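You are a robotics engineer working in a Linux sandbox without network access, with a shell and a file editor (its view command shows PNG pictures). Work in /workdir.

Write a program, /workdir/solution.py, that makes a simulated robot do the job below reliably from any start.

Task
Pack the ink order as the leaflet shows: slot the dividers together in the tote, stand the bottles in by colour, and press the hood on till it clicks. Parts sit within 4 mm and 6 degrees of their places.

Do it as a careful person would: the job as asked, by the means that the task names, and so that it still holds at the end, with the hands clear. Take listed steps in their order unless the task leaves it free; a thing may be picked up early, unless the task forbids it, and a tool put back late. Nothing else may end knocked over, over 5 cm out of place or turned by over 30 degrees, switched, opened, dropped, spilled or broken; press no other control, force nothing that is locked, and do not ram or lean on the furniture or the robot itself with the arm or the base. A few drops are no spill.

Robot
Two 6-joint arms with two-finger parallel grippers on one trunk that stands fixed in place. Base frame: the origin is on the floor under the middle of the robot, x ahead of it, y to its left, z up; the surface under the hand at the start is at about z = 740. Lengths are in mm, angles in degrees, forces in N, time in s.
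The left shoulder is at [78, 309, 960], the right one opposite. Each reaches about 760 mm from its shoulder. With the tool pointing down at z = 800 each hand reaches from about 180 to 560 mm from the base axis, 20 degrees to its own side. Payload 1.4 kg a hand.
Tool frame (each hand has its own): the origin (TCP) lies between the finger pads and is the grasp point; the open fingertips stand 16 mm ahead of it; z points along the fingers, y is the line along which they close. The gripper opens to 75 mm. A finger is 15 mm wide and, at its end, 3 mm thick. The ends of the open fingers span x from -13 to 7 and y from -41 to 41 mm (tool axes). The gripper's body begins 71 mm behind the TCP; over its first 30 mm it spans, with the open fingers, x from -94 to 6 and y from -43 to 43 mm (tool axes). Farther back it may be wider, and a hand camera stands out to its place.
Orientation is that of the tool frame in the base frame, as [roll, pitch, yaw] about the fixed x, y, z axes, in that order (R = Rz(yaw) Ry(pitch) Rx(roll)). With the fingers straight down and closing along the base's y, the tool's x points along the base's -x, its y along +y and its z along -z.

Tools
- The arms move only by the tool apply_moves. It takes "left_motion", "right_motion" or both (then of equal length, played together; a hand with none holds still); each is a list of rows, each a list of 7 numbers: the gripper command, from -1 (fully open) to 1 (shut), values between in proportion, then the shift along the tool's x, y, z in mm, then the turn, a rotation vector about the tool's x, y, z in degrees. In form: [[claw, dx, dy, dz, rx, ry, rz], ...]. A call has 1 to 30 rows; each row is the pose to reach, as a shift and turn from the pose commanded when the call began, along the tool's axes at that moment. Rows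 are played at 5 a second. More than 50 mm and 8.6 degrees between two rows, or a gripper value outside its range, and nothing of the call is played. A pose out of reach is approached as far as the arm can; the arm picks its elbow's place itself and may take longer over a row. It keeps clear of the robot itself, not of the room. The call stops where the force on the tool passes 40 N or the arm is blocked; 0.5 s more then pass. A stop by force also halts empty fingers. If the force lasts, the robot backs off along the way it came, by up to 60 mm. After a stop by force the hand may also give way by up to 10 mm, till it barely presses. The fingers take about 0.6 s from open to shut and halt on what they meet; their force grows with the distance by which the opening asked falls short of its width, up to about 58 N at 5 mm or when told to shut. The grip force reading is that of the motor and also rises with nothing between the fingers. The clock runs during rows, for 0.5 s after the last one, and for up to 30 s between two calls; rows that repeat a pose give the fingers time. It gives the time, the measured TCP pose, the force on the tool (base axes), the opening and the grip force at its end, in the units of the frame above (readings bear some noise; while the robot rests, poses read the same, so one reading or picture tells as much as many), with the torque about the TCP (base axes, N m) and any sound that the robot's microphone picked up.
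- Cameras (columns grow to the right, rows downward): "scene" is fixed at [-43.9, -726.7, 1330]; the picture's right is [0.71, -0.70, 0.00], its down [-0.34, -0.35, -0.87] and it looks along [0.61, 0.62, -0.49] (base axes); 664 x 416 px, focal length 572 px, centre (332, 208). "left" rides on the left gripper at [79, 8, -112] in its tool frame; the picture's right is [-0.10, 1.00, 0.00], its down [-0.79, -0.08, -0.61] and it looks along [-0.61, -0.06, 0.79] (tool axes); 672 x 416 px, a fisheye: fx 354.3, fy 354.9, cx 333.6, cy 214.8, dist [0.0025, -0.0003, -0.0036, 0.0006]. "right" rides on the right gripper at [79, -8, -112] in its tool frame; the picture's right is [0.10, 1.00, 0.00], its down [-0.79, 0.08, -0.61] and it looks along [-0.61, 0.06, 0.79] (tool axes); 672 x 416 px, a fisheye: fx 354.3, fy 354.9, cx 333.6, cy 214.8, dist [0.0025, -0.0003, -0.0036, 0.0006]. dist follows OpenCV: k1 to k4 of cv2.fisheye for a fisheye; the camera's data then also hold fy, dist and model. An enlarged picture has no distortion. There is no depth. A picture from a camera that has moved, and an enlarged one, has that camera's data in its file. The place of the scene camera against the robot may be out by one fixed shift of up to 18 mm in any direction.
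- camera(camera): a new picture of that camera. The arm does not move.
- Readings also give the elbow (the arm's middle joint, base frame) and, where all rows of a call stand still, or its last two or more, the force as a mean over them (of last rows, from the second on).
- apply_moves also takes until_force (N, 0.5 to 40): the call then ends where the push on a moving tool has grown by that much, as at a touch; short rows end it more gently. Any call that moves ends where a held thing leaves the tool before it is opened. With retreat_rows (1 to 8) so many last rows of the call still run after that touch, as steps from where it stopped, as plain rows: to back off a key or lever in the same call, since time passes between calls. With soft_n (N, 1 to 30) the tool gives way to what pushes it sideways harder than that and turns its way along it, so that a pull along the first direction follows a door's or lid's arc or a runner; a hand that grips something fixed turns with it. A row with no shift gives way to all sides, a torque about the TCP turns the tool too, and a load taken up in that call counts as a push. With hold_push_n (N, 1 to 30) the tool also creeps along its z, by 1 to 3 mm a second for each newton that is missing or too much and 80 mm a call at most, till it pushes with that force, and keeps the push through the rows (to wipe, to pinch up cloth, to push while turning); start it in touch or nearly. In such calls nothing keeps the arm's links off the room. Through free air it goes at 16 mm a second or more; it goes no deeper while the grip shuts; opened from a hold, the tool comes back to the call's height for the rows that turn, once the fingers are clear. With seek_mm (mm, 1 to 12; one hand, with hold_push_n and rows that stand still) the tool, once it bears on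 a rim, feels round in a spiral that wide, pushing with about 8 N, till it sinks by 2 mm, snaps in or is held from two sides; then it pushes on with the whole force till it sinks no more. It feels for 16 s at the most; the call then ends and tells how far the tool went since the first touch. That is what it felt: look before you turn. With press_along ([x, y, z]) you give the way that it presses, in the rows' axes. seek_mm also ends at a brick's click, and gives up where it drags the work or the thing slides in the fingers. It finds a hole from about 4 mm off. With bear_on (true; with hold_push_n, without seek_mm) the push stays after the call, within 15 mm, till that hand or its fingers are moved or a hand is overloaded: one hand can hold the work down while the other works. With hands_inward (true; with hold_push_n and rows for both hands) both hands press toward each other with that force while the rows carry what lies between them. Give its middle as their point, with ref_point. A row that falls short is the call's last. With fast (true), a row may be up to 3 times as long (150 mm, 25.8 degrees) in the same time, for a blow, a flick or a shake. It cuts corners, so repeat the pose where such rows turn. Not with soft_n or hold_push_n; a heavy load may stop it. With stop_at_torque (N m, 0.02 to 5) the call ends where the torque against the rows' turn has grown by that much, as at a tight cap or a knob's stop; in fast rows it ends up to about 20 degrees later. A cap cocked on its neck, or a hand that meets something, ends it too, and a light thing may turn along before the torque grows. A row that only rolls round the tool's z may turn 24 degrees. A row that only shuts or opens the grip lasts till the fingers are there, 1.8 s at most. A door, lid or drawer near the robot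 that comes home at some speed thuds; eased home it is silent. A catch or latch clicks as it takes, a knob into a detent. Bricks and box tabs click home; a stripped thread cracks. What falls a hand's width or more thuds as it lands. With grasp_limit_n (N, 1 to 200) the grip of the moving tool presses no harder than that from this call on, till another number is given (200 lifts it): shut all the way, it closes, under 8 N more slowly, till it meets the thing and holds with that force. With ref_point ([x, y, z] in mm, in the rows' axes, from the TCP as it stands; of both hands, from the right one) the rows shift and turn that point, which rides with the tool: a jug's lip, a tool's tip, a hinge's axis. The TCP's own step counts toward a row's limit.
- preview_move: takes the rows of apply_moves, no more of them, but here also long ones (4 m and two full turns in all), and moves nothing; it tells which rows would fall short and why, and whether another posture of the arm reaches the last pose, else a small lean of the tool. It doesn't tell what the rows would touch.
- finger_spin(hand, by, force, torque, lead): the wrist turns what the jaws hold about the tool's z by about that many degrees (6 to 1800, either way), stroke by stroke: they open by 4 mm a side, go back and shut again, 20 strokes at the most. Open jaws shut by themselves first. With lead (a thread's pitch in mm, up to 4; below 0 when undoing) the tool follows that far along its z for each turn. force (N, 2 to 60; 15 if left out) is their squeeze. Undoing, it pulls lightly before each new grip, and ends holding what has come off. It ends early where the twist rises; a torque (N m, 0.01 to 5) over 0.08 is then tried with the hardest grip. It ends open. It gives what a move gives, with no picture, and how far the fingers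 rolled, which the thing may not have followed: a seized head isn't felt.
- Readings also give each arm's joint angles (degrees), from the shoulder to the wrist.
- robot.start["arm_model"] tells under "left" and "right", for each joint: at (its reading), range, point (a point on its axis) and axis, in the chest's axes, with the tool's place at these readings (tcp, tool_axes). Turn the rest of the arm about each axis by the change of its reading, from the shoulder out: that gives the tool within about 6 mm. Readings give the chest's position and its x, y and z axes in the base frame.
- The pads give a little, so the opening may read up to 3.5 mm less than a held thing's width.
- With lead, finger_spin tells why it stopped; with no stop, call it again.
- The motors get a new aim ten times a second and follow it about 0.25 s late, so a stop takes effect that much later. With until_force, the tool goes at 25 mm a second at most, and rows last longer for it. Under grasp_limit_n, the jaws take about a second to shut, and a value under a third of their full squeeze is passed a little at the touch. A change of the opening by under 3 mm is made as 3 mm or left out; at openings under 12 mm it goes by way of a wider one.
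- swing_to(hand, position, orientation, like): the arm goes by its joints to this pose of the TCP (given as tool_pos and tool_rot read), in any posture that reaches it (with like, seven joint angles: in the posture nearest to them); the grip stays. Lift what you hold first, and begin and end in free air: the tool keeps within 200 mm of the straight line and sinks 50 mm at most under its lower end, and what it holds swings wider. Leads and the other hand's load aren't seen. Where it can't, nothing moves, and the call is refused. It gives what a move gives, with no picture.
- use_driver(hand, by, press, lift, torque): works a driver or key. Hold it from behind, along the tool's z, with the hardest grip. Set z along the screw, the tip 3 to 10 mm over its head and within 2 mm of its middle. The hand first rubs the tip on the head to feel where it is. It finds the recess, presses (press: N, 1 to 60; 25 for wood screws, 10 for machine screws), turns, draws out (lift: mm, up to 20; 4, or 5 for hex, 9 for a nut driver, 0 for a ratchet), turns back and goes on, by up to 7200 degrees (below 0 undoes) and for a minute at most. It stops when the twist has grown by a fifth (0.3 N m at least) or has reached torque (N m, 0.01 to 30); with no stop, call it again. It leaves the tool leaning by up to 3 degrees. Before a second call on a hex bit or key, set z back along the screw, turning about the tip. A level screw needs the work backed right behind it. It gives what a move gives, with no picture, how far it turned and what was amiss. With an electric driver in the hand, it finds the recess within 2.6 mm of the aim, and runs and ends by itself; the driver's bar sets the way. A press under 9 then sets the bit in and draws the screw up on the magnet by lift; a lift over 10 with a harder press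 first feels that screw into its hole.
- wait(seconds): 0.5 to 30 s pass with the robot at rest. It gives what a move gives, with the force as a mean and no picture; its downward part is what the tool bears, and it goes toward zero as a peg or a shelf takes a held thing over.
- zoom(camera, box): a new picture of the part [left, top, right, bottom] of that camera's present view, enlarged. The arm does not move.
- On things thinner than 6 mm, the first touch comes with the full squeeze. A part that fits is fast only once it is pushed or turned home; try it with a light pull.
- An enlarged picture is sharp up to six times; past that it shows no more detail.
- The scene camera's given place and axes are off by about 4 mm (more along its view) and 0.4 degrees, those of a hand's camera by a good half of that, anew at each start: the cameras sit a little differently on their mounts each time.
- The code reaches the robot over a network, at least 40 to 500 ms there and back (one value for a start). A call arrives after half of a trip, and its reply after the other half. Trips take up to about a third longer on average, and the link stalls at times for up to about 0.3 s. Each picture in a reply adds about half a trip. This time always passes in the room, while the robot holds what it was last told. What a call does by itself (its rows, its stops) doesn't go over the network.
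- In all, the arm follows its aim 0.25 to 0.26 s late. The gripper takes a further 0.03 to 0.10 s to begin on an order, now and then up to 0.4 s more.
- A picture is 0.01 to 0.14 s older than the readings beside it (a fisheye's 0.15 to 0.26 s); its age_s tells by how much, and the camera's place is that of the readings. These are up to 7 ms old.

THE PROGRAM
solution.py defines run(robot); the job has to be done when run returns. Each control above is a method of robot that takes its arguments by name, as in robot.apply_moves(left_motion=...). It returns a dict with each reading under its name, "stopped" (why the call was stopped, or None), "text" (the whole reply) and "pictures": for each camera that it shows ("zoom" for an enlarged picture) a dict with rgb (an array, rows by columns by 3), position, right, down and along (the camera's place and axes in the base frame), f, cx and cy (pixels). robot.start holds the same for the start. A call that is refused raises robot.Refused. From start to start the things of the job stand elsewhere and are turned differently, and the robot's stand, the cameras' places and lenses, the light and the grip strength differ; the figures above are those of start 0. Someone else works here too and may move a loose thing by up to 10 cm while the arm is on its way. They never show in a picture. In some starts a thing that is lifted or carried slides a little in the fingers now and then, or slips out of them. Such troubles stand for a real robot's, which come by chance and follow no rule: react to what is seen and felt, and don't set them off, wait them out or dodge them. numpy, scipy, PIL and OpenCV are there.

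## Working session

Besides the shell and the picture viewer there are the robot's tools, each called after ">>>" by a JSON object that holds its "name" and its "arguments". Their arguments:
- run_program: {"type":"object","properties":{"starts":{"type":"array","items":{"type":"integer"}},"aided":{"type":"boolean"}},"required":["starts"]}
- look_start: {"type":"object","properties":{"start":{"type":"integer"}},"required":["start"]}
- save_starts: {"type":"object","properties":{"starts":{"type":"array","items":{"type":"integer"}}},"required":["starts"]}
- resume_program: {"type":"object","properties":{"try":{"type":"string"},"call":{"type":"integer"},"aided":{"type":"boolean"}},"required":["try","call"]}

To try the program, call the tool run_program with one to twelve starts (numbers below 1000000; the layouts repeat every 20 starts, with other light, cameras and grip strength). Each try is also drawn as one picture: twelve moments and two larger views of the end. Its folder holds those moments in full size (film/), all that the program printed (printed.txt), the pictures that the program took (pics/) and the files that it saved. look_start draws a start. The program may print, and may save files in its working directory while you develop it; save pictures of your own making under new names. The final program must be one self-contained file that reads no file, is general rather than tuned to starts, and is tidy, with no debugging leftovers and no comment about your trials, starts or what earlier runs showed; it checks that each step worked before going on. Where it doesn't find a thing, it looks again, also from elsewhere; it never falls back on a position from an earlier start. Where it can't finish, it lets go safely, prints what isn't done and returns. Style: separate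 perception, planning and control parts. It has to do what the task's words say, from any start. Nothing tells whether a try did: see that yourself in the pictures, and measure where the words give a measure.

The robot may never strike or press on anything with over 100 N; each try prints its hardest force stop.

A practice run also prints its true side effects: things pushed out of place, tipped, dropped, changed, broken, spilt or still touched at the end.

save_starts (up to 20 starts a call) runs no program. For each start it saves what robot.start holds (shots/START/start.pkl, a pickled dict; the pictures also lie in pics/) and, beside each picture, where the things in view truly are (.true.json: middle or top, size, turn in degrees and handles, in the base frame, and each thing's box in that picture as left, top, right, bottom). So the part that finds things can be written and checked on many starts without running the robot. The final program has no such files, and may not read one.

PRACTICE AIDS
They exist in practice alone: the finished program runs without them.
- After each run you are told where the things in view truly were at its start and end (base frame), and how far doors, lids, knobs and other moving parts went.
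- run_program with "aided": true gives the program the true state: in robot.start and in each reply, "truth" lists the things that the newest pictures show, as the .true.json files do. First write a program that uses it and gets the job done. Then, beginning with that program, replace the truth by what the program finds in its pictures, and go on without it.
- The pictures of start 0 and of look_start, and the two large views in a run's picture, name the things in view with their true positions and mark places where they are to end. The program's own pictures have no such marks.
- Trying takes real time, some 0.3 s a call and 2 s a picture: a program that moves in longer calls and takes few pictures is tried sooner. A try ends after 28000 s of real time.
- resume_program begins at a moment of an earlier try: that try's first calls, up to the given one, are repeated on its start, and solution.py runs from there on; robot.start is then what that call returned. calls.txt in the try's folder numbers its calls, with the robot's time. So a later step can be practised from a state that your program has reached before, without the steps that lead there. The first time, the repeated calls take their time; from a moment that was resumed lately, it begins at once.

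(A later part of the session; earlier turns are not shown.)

View /workdir/tmp/m.png

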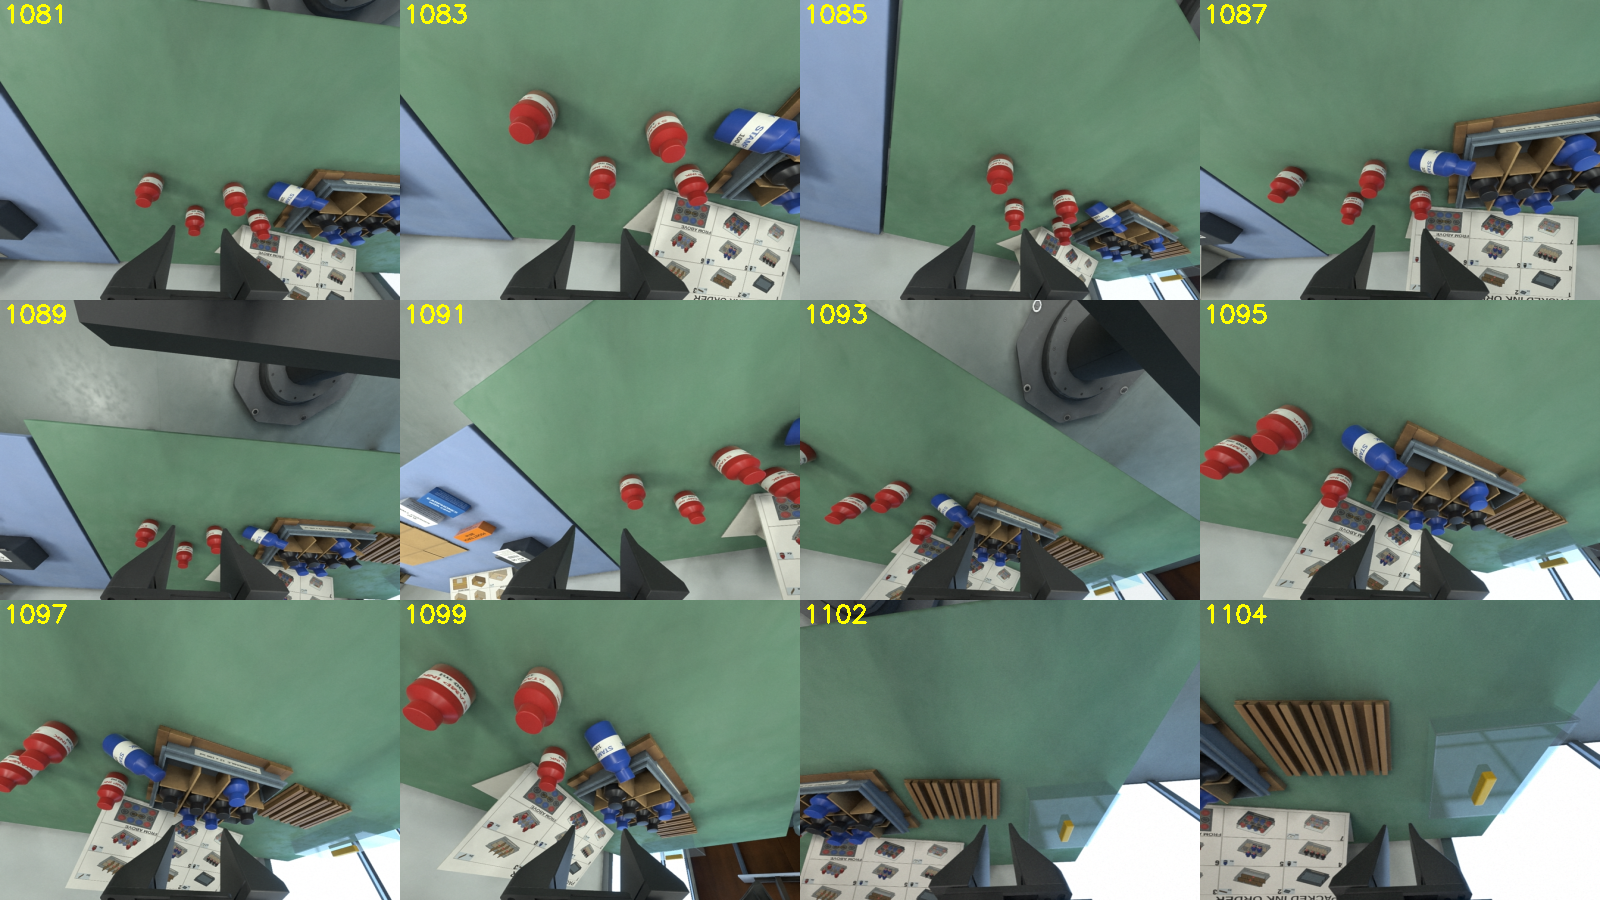

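```bash
cd /workdir && for f in dev/inject2.py dev/cut.py dev/dl.py; do echo "#### $f"; cut -c1-200 $f; done; echo "### res"; cut -c1-160 dev/res.py | sed -n '4,$p'; wc -l dev/trace.py
```

```text
#### dev/inject2.py

# ---- dev: let loads fall during the first lift or the next carry ----
_INJ = dict(rng=None, left=3, when=None, hood=1)
@_wrap(Job, "grasp")
def _(old, self, plan):
    r = old(self, plan)
    rng = _INJ["rng"] = _INJ["rng"] or np.random.default_rng(int(abs(plan.hand.robot.start["left_tool_pos"][0] * 977 + plan.hand.robot.start["right_wrist_force"][0] * 1e4)) % 100000)
    _INJ["when"] = None
    if plan.thing.colour in BOTTLES and _INJ["left"] and rng.random() < (0.8 if plan.thing.frame[0, 3] > 575 and not is_lying(plan.thing.frame) else 0.04):
        in_tote = np.all(np.abs((inverse(self.tote.frame) @ plan.thing.frame)[:2, 3]) < 110)
        _INJ["when"] = None if in_tote else 0 if rng.random() < 0.88 else 1
    if plan.thing is self.scene.hood and _INJ["hood"] and rng.random() < 0.5:
        _INJ["when"], _INJ["hood"] = int(rng.random() < 0.3), 0; _INJ["left"] += 1
    return r
@_wrap(Hand, "_call")
def _(old, self, control, **k):
    key = f"{self.side}_motion"
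    if key in k and self.load is not None and _INJ["when"] is not None:
        if _INJ["when"] == 0:
            rows = [list(r) for r in k[key]]; n = len(rows)
            i = int(_INJ["rng"].integers(1, max(2, min(n - 2, 12))))
            for r in rows[i:i + 3]: r[0] = 1 - 2 * (self.load.width + 12) / FULL_OPENING
            _INJ["when"] = None; _INJ["left"] -= 1
            _p("!! inject", self.load.name, "row", i, "of", n)
            old(self, control, **{key: rows})
            return old(self, control, **{key: [[1, 0, 0, 0, 0, 0, 0]] * 4})
        _INJ["when"] -= 1
    return old(self, control, **k)
#### dev/cut.py

# ---- dev: end after the black bottles ----
@_wrap(Job, "steps")
def _(old, self):
    return old(self)[:7]
@_wrap(Hand, "_call")
def _(old, self, control, **k):
    r = old(self, control, **k)
    if "position" in k or "reach" in r["text"] or r.get("stopped"): _p("   CALL", {a: b for a, b in k.items() if "motion" not in a}, "\n", r["text"])
    return r
#### dev/dl.py
import glob,json,pickle,sys,time
for _f in sorted(glob.glob('/workdir/src/[0-9]*.py')):
    exec(compile(open(_f).read(),_f,'exec'),globals())
np.set_printoptions(precision=2,suppress=True,linewidth=170)
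def load(run,i):
    f=glob.glob(f'/workdir/runs/{run}*/pics/{i:03d}_*.png')[0]
    p=json.load(open(f[:-4]+'.json'));p['rgb']=cv2.imread(f)[:,:,::-1]
    return View(p)
def draw(view,placed,idx=(0,),s=1,gain=None):
    im=view.rgb[:,:,::-1]
    im=np.clip(255*(im/np.percentile(im,98))**0.8,0,255).astype(np.uint8)
    im=cv2.resize(im,None,fx=s,fy=s,interpolation=cv2.INTER_CUBIC)
    for i in idx:
        e=EdgeSet(view,placed,i,1.5,3.0); sup=e.support(e.moved(placed[i][1]))
        for p,q in zip(e.pixels,sup):
            cv2.circle(im,tuple(int(round(x)) for x in ((p+.5)*s-.5)*8),int(8*(1 if s==1 else 1.3)),(0,255,0) if q>.25 else (0,0,255),-1,cv2.LINE_AA,3)
    return im
def tile(ims,cols,out='/workdir/tmp/a.png',scale=1):
    H=max(i.shape[0] for i in ims);W=max(i.shape[1] for i in ims)
    ims=[np.pad(i,((0,H-i.shape[0]),(0,W-i.shape[1]),(0,0))) for i in ims]
    while len(ims)%cols: ims.append(ims[0]*0)
    im=np.vstack([np.hstack(ims[i:i+cols]) for i in range(0,len(ims),cols)])
    if scale!=1: im=cv2.resize(im,None,fx=scale,fy=scale,interpolation=cv2.INTER_AREA)
    cv2.imwrite(out,im)
def mount(side):
    s=1 if side=='left' else -1
    return pose([79,8*s,-112],nearest_rotation([[-.1*s,1,0],[-.79,-.08*s,-.61],[-.61,-.06*s,.79]]))
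def label(im,t):
    cv2.putText(im,t,(3,18),0,.55,(0,255,255),1,cv2.LINE_AA);return im
def calibrate(make,P,fixed,groups,iters=6,verbose=True):
    """groups: list of [views, frame, others]; refines P and frames"""
    keys=[k for k in P if k not in fixed]
    for it in range(iters):
        B=make(**P);Bs=[make(**{**P,k:P[k]+.001}) for k in keys]
        n=len(keys)+6*len(groups);H=np.eye(n)*1e-2;g=np.zeros(n)
        for gi,(vs,T,oth) in enumerate(groups):
            eye=inverse(T)[:3,3];O=B.outline(eye,2.0001)[0]
            if isinstance(B,RoundBody):
                from scipy.spatial import cKDTree
                dO=[]
                for b in Bs:
                    o=b.outline(eye,2.0001)[0];d=o[cKDTree(o).query(O)[1]]-O;d[np.linalg.norm(d,axis=1)>.01]=0;dO.append(d*1000)
            else:
                corners=lambda b:np.vstack([s.corners for s in b.solids]);C=corners(B);E=[];o=0
                for s in B.solids:
                    for e in s.edges: E.append([o+np.argmin(np.abs(s.corners-p).sum(1)) for p in e])
                    o+=len(s.corners)
                E=np.array(E);A=C[E[:,0]];D=C[E[:,1]]-A;dC=[(corners(b)-C)*1000 for b in Bs]
            for v in vs:
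                e=EdgeSet(v,[(B,T),*oth],0,3.5 if it<iters/2 else 1.2,2.0001)
                if len(e.points)<10: continue
                gaps,w=e.pull(T,1.5 if it<iters/3 else .6 if it<iters*2/3 else .25);now=e.moved(T);p0=e.points.copy()
                if isinstance(B,RoundBody):
                    j=cKDTree(O).query(p0)[1];dP=[d[j] for d in dO]
                else:
                    lam=np.clip(((p0[:,None]-A)*D).sum(2)/(D*D).sum(1),0,1);d=np.linalg.norm(A+lam[...,None]*D-p0[:,None],axis=2);j=d.argmin(1);l=lam[np.arange(len(j)),j][:,None]
                    dP=[(1-l)*d[E[j,0]]+l*d[E[j,1]] for d in dC]
                J=np.zeros((n,len(gaps)))
                for ki in range(len(keys)):
                    e.points=p0+.01*dP[ki];J[ki]=(e.moved(T)-now)/.01
                e.points=p0
                J[len(keys)+6*gi:len(keys)+6*gi+6]=np.array([e.moved(nudge(T,.01*x))-now for x in np.eye(6)])/.01
                H+=(J*w)@J.T;g+=J@(w*gaps)
        x=np.linalg.solve(H+np.diag([.5]*len(keys)+[0]*6*len(groups)),g)
        for k,d in zip(keys,x): P[k]+=d
        for i,G in enumerate(groups): G[1]=nudge(G[1],x[len(keys)+6*i:len(keys)+6*i+6])
        if verbose and it>=iters-2: print({k:round(float(v),2) for k,v in P.items()})
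    return P
def multi(view,body,T,spread,oth=(),n=12,reach=10,seed=0):
    rng=np.random.default_rng(seed)
    fs=[fit_body(view,body,T,spread,oth,reach,start=nudge(T,rng.normal(size=6)*np.array(spread)*(.7 if i else 0))) for i in range(n)]
    return max(fs,key=lambda f:f.support*min(1,f.points/max(g.points for g in fs)*1.3))
def survey(s):
    """views and replies of the survey: list of (side, view, reply, commanded)"""
    d=glob.glob(f'/workdir/runs/00[78]_start{s}')[0]
    fs=sorted(glob.glob(d+'/pics/*_zoom.png'));log=pickle.load(open(d+'/log.pkl','rb'));out=[];last={}
    for side,G,r in log:
        if side+'_tool_pos' in r: last[side]=r
        else:
            f=fs.pop(0);p=json.load(open(f[:-4]+'.json'));p['rgb']=cv2.imread(f)[:,:,::-1]
            out.append((side,View(p),last[side],G))
    return out
def start_of(s): return pickle.load(open(f'/workdir/shots/{s}/start.pkl','rb'))
def bgr(v): return np.ascontiguousarray(v.rgb[:,:,::-1]).astype(np.uint8)
def rp(r,side): return pose(r[side+'_tool_pos'],Rotation.from_euler('xyz',r[side+'_tool_rot'],degrees=True).as_matrix())
def plot(series,w=900,h=170,marks=True):
    """series: list of panels; a panel is (title,[(x,y),...])"""
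    ims=[];cols=[(0,0,220),(0,150,0),(220,0,0),(0,150,200),(180,0,180),(90,90,90)]
    for title,cs in series:
        im=np.full((h,w,3),255,np.uint8);X=np.concatenate([np.asarray(c[0],float) for c in cs]);Y=np.concatenate([np.asarray(c[1],float) for c in cs])
        f=lambda x,y:np.c_[45+(np.asarray(x)-X.min())/(np.ptp(X)+1e-9)*(w-55),h-14-(np.asarray(y)-Y.min())/(np.ptp(Y)+1e-9)*(h-28)].astype(np.int32)
        for y in np.linspace(Y.min(),Y.max(),5):
            p=f([X.min(),X.max()],[y,y]);cv2.line(im,tuple(p[0]),tuple(p[1]),(225,225,225));cv2.putText(im,'%.2f'%y,(0,p[0,1]+4),0,.38,(0,0,0))
        for c,col in zip(cs,cols*9):
            p=f(*c[:2])
            if len(c)<3: cv2.polylines(im,[p],False,col,1,cv2.LINE_AA)
            if marks:
                for q in p: cv2.circle(im,tuple(q),2,col,-1)
        cv2.putText(im,f'{title}  x {X.min():.1f}..{X.max():.1f}',(50,11),0,.42,(0,0,0));ims.append(im)
    return np.vstack(ims)
### res
def _un(x):
    if isinstance(x, tuple): return np.array(x[1])
    if isinstance(x, dict): return {k: _un(v) for k, v in x.items()}
    if isinstance(x, list): return [_un(v) for v in x]
    return x
def _run(robot):
    s, start, pics = _un(_BLOB); now = robot.start
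    for p in pics.values(): p["rgb"] = np.zeros(p.pop("shape"), np.uint8)
    class R:
        Refused = robot.Refused
        def __getattr__(self, k): return getattr(robot, k)
    r = R(); r.start = {**start, "pictures": pics}
    job = Job(r); sc = job.scene; c = sc.calibration
    c.state, c.doubt, c.last = s["state"], s["doubt"], s["last"]
    for k, h in s["hands"].items():
        vars(sc.hands[k]).update(h); sc.hands[k]._take(now); sc.hands[k].aim = sc.hands[k].read; sc.hands[k].aim_known = False
    for name, colour, place, kind, di in s["things"]:
        t = sc.dividers[di] if di is not None else sc.rack if name == "rack" else sc.hood if name == "hood" else new_bottle(colour, place)
        t.place = place; t.holder = {None: None, "tote": sc.tote, "rack": sc.rack, **sc.hands}[kind]; sc.add(t)
    _print("closed", job.persist("the hood", job.close_tote))
    # light pull
    job.stand(job.right, PARKED); job.stand(job.left, PARKED)
    _print(job.hood_sits())
    plan = plan_hood(sc); hand = plan.hand; job.stand(hand.partner, PARKED)
    job.rise = lambda *a, **k: None
    job.take_hood(plan); z = hand.frame[2, 3]
    for k in range(3):
        hand.follow(straight_path(hand, shifted(hand.frame, 25 * (k + 1) * UP)), touching=True)
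        _print("pull", round(hand.frame[2, 3] - z, 1), hand.force, hand.opening)
160 dev/trace.py
```

```bash
cd /workdir && sed -n 1,175p src/60_control.py
```

```text
# =============================================================================
# Control: one hand, on joints that are soft, stick and have play.
# =============================================================================

JOINT_SCATTER = np.array([0.12, 0.3, 0.5, 0.2, 0.12, 0.15])     # of the places where the joints stop
STIFFNESS = np.radians([80, 80, 80, 12, 12, 12]) * 1000         # in N mm a degree
MOST_BEND = 16.0        # of the three parallel joints together; with much more the arm counts as blocked
SWIVEL_PLAY = 0.3
SHOULDER = np.eye(6)[1]
WIDE_VIEW = [70, 0, 600, 60]


class Slipped(Failure):
    def __init__(self, thing):
        super().__init__(f"the {thing.name} slipped out of the fingers")
        self.thing = thing


class Trail:
    """Learns how far each joint stops from its aim: a sag, and a dead band against its motion."""

    def __init__(self):
        self.state = np.c_[np.zeros(6), [0.25, 0.85, 0.45, 0.5, 0.42, 0.45]]
        self.doubt = np.array([np.diag([0.1, 0.1]) ** 2] * 6)

    def lead(self, directions):
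        return self.state[:, 0] + directions * self.state[:, 1]

    def unsettle(self, by):
        self.doubt[:, 0, 0] += np.square(by)

    def learn(self, lag, directions):
        self.unsettle(0.04)
        for joint in np.flatnonzero(directions):
            slope, doubt = np.array([1, directions[joint]]), self.doubt[joint]
            gain = doubt @ slope / (slope @ doubt @ slope + JOINT_SCATTER[joint] ** 2)
            self.state[joint] += gain * np.clip(lag[joint] - slope @ self.state[joint], -1, 1)
            doubt -= np.outer(gain, slope @ doubt)


class Hand:
    def __init__(self, robot, side, calibration):
        self.robot, self.side, self.calibration = robot, side, calibration
        self.linkage = calibration.linkages[side]
        self._take(robot.start)
        self.aim, self.aim_known = self.read, True
        self.mount = self.stated_mount = inverse(self.read) @ View(robot.start["pictures"][side]).camera
        self.trail = Trail()
        self.play = 0.0                 # where the first joint stands in its play
        self.stuck = np.zeros(6)        # the ways that joints failed to go at the last step
        self.claw, self.load, self.partner = -1.0, None, None
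        self.gripped = None             # the load's pose in the hand as the fingers closed
        self.heard = ""

    @property
    def frame(self):
        return self.tool_at(self.joints)

    @property
    def camera(self):
        return self.frame @ self.mount

    def tool_at(self, joints):
        return self.calibration.tool(self.side, joints)

    def joints_for(self, tools):
        return self.calibration.joints(self.side, tools)

    def _take(self, reply):
        angles = Rotation.from_euler("xyz", reply[f"{self.side}_tool_rot"], degrees=True)
        self.read = pose(reply[f"{self.side}_tool_pos"], angles.as_matrix())
        self.joints = self.linkage.solve(self.read)[0]
        self.opening = float(reply[f"{self.side}_grip_width"])
        self.force = np.array(reply[f"{self.side}_wrist_force"], float)
        self.reply = reply

    def _call(self, control, **arguments):
        try:
            reply = control(**arguments)
        except self.robot.Refused as refusal:
            raise Failure(f"the robot refused a call: {refusal}") from refusal
        self.heard += "".join(line for line in reply["text"].splitlines() if line.startswith("heard"))
        return reply

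    def look(self, points=None):
        """A picture of the whole view below the fingers, or an enlarged one of some points."""
        box = WIDE_VIEW if points is None else self._box(points)
        return View(self._call(self.robot.zoom, camera=self.side, box=box)["pictures"]["zoom"])

    def _box(self, points):
        lens = View(self.robot.start["pictures"][self.side])
        seen = apply(inverse(self.camera), points)
        flat = seen[:, :2] / np.maximum(seen[:, 2:], 1)
        middle, half = (flat.min(0) + flat.max(0)) / 2, np.ptp(flat, axis=0).max() / 2 + 0.03
        left, right = lens.project([[middle[0] + s * half, middle[1], 1] for s in (-1, 1)])
        row = (left[1] + right[1]) / 2
        if half > 0.9 or row < 10 or left[0] < 0 or right[0] > lens.size[0]:
            return WIDE_VIEW
        return [int(left[0]), int(row) - 10, int(right[0]), int(row) + 10]

    def _play(self, aims):
        """Send the joints' aims, a row each.  Tells why the call stopped, if it did."""
        poses = [self.linkage.forward(aim)[0] for aim in aims]
        before, rows = self.joints, []
        for target in poses:
            start = rows[-1] if rows else self.aim
            change = offset(start, target)
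            count = int(max(np.linalg.norm(change[:3]) / 45, np.linalg.norm(change[3:]) / 8)) + 1
            rows += [nudge(start, change * (k + 1) / count) for k in range(count)]
        stopped = None
        while rows and not stopped:
            batch, rows = rows[:30], rows[30:]
            motion = [[self.claw, *map(float, offset(self.aim, row))] for row in batch]
            reply = self._call(self.robot.apply_moves, **{f"{self.side}_motion": motion})
            for hand in (self, self.partner):
                hand._take(reply)
            stopped, self.aim = reply["stopped"], batch[-1]
            for hand in (self, self.partner) if stopped else [self] if "out of reach" in reply["text"] else ():
                hand.aim, hand.aim_known = hand.read, False
        swivel, self.stuck = self.joints[0] - before[0], np.zeros(6)
        self.play = np.clip(self.play + swivel, -SWIVEL_PLAY / 2, SWIVEL_PLAY / 2)
        for hand in (self, self.partner):
            hand.check_load()
        return stopped

    def check_load(self):
        if self.load is not None and self.opening < self.load.width / 3:
            lost, self.load = self.load, None
            lost.move_to(lost.frame)
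            raise Slipped(lost)

    def _droop(self, joints):
        """How far the joints give under the load's weight."""
        return self.load.weight * self.give(joints, (0, 0, 0)) if self.load else 0

    def _lead(self, joints, directions):
        return self.trail.lead(directions) - self._droop(joints)

    def _learn(self, directions):
        if self.aim_known:
            self.trail.learn(self.linkage.solve(self.aim)[0] - self.joints + self._droop(self.joints), directions)

    def follow(self, path, touching=False):
        """Go through these joint angles, with each aim led by the joint's dead band."""
        aims, last, directions = [], self.joints, np.zeros(6)
        for joints in path:
            directions = np.clip(directions + (joints - last) / 0.15, -1, 1)
            aims.append(joints + self._lead(joints, directions))
            last = joints
        stopped = self._play(aims + aims[-1:])
        if not touching:
            self._learn(np.trunc(directions))
        return stopped

    def step(self, change, touching=False):
        """Turn some joints a little, and leave the others stuck where they are."""
        before, directions = self.joints, np.sign(change)
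        lead, lag = self._lead(before, directions), self.linkage.solve(self.aim)[0] - before
        farther = directions * np.maximum(directions * lead, directions * lag)
        start = before + np.where(self.stuck * directions > 0, farther, lead)
        start[0] += (directions[0] * SWIVEL_PLAY / 2 - self.play) * abs(directions[0])
        count = int(np.abs(change).max() / 0.8) + 1
        self._play([start + change * min(k, count) / count for k in range(1, count + 2)])
        moved = directions * (self.joints - before)
        self.stuck = directions * (moved < 0.4 * np.abs(change))
        if not touching:
            self._learn(directions * (moved > 0.2))

    def creep(self, miss, touching=False):
        """Make miss(joints), a vector of errors in units of their tolerances, smaller.

        Every joint that moves adds some error, so only those move that are worth it.
        Tells whether any did.
```

```bash
cd /workdir && cut -c1-170 dev/trace.py | sed -n 1,160p; ls shots | tr '\n' ' '
```

```text
# ---------------- development layer ----------------
import time as _time, traceback as _tb, pickle as _pk
np.set_printoptions(precision=1, suppress=True, linewidth=200)
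_S = dict(view=None, n=0, pic=0, t=0, truth=None, calls=0)
_LOG = open("log.txt", "w")
def _p(*a):
    print(*a, file=_LOG, flush=True)
def _f(v, d=1):
    return "[" + " ".join(f"{x:.{d}f}" for x in np.ravel(v)) + "]"
def _pz(T):
    return _f(np.r_[T[:3, 3], turn_of(T)])
def _overlay(view, placed, tag):
    im = view.rgb[:, :, ::-1]
    if _S.get("oview") is not view:
        _S["oview"], _S["oim"] = view, np.clip(255 * (im / np.percentile(im, 98)) ** 0.8, 0, 255).astype(np.uint8).copy()
        cv2.putText(_S["oim"], str(_S["pic"]), (3, 18), 0, .6, (0, 255, 255), 1, cv2.LINE_AA)
    im = _S["oim"]
    e = EdgeSet(view, placed, 0, 1.5, 4.0); sup = e.support(e.moved(placed[0][1]))
    for p, q in zip(e.pixels, sup):
        cv2.circle(im, tuple(int(round(x)) for x in p * 8), 9, (0, 255, 0) if q > .25 else (0, 0, 255), -1, cv2.LINE_AA, 3)
    cv2.imwrite(f"o{_S['pic']:03d}.jpg", im, [cv2.IMWRITE_JPEG_QUALITY, 88])
def _wrap(owner, name):
    def deco(fn):
        old = owner[name] if isinstance(owner, dict) else getattr(owner, name)
        new = lambda *a, **k: fn(old, *a, **k)
        if isinstance(owner, dict): owner[name] = new
        else: setattr(owner, name, new)
    return deco
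_EV = []
_NAMES = {id(HOOD): "hood", id(HANDLE): "handle", **{id(b): "div" for b in DIVIDERS.values()}, **{id(b): "bottle" for b in BOTTLES.values()}}
@_wrap(globals(), "find_body")
def _(old, view, body, expected, spread, others=(), *a, **k):
    t = _time.process_time(); fit = old(view, body, expected, spread, others, *a, **k)
    _p(f"      fit {_NAMES.get(id(body), 'tote' if body.radius > 150 else 'rack')} s{fit.support:.2f} n{fit.points} d{_f(offset(expected, fit.frame))} {_time.process_time
    _overlay(view, [(body, fit.frame), *others], "")
    return fit
@_wrap(Hand, "look")
def _(old, self, *a, **k):
    view = old(self, *a, **k); _S["pic"] += 1; _S["calls"] += 1
    _EV.append(("look", self.side, _S["t"], self.joints))
    _p(f"    look {self.side} pic{_S['pic']} f{view.focal[0]:.0f}")
    return view
@_wrap(Hand, "_take")
def _(old, self, reply):
    old(self, reply); _S["t"] = reply.get("t", 0); _S["calls"] += reply is not _S.get('last'); _S['last'] = reply
@_wrap(Hand, "_play")
def _(old, self, aims, **k):
    before = self.joints; stopped = old(self, aims, **k)
    _EV.append(("play", self.side, _S["t"], before, np.array(aims), self.joints, self.reply[self.side + "_joint angles"], self.force, stopped, self.load and self.load.nam
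    snd = [l for l in self.reply["text"].split("\n") if any(w in l.lower() for w in ("sound", "heard", "reach", "click", "thud"))]
    _p(f"    play {self.side} c{_S['calls']} t{_S['t']:.0f} n{len(aims)} dq{_f(self.joints - before, 2)} lag{_f(aims[-1] - self.joints, 2)} b{self.joints[2] - self.linkag
    return stopped
@_wrap(Hand, "step")
def _(old, self, change, *a, **k):
    before = self.joints; r = old(self, change, *a, **k)
    _EV.append(("step", self.side, change, self.joints - before, a, k, self.joints[2] - self.linkage.zero[2], self.load and self.load.name))
    _p(f"   step want{_f(change, 2)} got{_f(self.joints - before, 2)}")
    return r
@_wrap(Job, "enter")
def _(old, self, hand, locate, gate):
    def show():
        t = self.tote.frame @ gate.goal @ pose(gate.key); rider = hand.load.place @ pose(gate.key)
        e = offset(t, hand.tool_at(hand.lowered(hand.joints, rider, t[2, 3])) @ rider); e[2] = (hand.frame @ rider)[2, 3] - t[2, 3]
        _p(f"  gate{_f(gate.key, 0)} land{_f(e)}")
    def loc():
        r = locate(); show(); return r
    show(); r = old(self, hand, loc, gate); _p("  enter", r)
    return r
@_wrap(Job, "feel_through")
def _(old, self, hand, locate, gate):
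    r = old(self, hand, locate, gate); _p("  feel", r, _f(offset(self.tote.frame @ gate.goal @ pose(gate.key), hand.load.frame @ pose(gate.key)))); return r
@_wrap(Job, "seated")
def _(old, self, frame, seat):
    r = old(self, frame, seat); _p("  seated", r, _f(offset(self.tote.frame @ seat, frame))); return r
@_wrap(Hand, "push")
def _(old, self, joints, force):
    r = old(self, joints, force); _p(f"  push {force} tip{_f(apply(inverse(self.calibration.tote()) @ self.frame, FINGERTIP))} F{_f(self.force)} dq{_f(self.joints - joint
@_wrap(Job, "watch")
def _(old, self, watcher, thing, *a, **k):
    r = old(self, watcher, thing, *a, **k)
    if thing is self.scene.hood: _p("  hood", _f(offset(self.tote.frame @ HOOD_SEAT, thing.frame)), "in hand", _pz(thing.place))
    return r
@_wrap(Job, "steer")
def _(old, self, hand, locate, goal, *a, **k):
    r = old(self, hand, locate, goal, *a, **k)
    _p(f"  steer {r} left{_f(offset(hand.frame, goal()))}")
    return r
def _plan(r):
    return f"{r.thing.name} {r.hand.side} g{r.grip[0, 3]:.0f} lean{angle_between(r.grip[:3, 2], -UP):.0f} cost{r.cost:.0f} from{_f(r.source[:2, 3], 0)} to{_f(r.goal[:3, 3
@_wrap(globals(), "plan_divider")
def _(old, *a, **k):
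    r = old(*a, **k); _p(" plan", _plan(r)); return r
@_wrap(globals(), "plan_bottle")
def _(old, *a, **k):
    r = old(*a, **k); _p(" plan", _plan(r)); return r
for _n in ("plan_raising", "plan_clearing", "plan_hood", "plan_centring"):
    @_wrap(globals(), _n)
    def _(old, *a, **k):
        r = old(*a, **k); _p(" plan", old.__name__, _plan(r)); return r
@_wrap(Scene, "find_packed")
def _(old, self, *a, **k):
    r = old(self, *a, **k); _p("  packed", *[b.name[:3] + _f(b.place[:3, 3] - min(CELLS[b.colour], key=lambda c: np.linalg.norm(c - b.place[:3, 3]))) for b in self.bottle
_print = print
def print(*a, **k):
    if "file" not in k: _p("!!", *a, f"call {_S['calls']} t {_S['t']:.0f}")
    _print(*a, **k)
@_wrap(Scene, "find_bottles")
def _(old, self, *a, **k):
    r = old(self, *a, **k); _p("  bottles", *[b.name[:3] + "~" * int(is_lying(b.frame)) + _f(b.middle[:2], 0) for b in self.bottles() if b.holder is None], len(self.bottl
def _step(name):
    @_wrap(Job, name)
    def _(old, self, *a, **k):
        a0 = a; a = [x.thing if isinstance(x, Transfer) else x for x in a]
        _p(f"== {name}", *[getattr(x, "name", x) for x in a if isinstance(x, (int, str, Thing))], f"call {_S['calls']} t {_S['t']:.0f}")
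        r = old(self, *a0, **k)
        for x in a:
            if isinstance(x, Thing): _p(f"== {name} done: {x.name} in tote frame", _pz(inverse(self.tote.frame) @ x.frame), "base", _f(x.frame[:3, 3]))
        return r
for _n in ("survey", "take_divider", "set_divider", "take_bottle", "set_bottle", "set_down", "bear_down", "press_hood", "inspect_cells", "survey_bottles", "let_go", "righ
    _step(_n)
_run = run
def run(robot):
    try:
        _run(robot)
    except Exception:
        _p(_tb.format_exc()); print(_tb.format_exc()[-600:])
    _pk.dump(_EV, open("ev.pkl", "wb"))
    print("calls", _S["calls"], "t", _S["t"], "cpu", round(_time.process_time()))
_SNAP = {}
def _snap(sc):
    c = sc.calibration
    def kind(h): return None if h is None else "tote" if h is sc.tote else "rack" if h is sc.rack else h.side
    return dict(state=c.state.copy(), doubt=c.doubt.copy(), last=dict(c.last),
        hands={k: dict(read=h.read, joints=h.joints, mount=h.mount, opening=h.opening) for k, h in sc.hands.items()},
        things=[(t.name, t.colour, t.place, kind(t.holder), sc.dividers.index(t) if t in sc.dividers else None) for t in sc.things if t is not sc.tote])
@_wrap(Scene, "__init__")
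def _(old, self, *a):
    old(self, *a); _S["scene"] = self
@_wrap(Hand, "look")
def _(old, self, *a, **k):
    v = old(self, *a, **k); _SNAP[_S["pic"]] = (self.side, _snap(_S["scene"])); return v
_run2 = run
def run(robot):
    _run2(robot)
    _pk.dump((_SNAP, {k: v for k, v in robot.start.items() if k != "pictures"}, {k: {a: (b[:1, :1] * 0 + np.zeros_like(b) if a == "rgb" else b) for a, b in v.items()} for
_TRUTH = {}
@_wrap(Hand, "_call")
def _(old, self, control, **k):
    r = old(self, control, **k)
    if r.get("truth"): _TRUTH[_S["pic"] + ("zoom" in r["pictures"]), "zoom" in r["pictures"]] = r["truth"]
    return r
@_wrap(Job, "set_bottle")
def _(old, self, hand):
    b = hand.load; r = old(self, hand); _p("  stands", b.name[:3], b.corrections, _f(nearest_cell(b.place)[:2], 0), _f(b.place[:3, 3] - nearest_cell(b.place))); return r
_run3 = run
def run(robot):
    _run3(robot)
    if _TRUTH: _pk.dump(_TRUTH, open("truth.pkl", "wb"))
0 1 10 11 12 13 14 15 16 17 18 19 2 278 280 3 4 5 6 7 8 9 
```

>>> {"name": "save_starts", "arguments": {"starts": [316]}}

```text
shots/316: start.pkl, pics/000_scene.true.json, pics/000_right.true.json, pics/000_left.true.json
```

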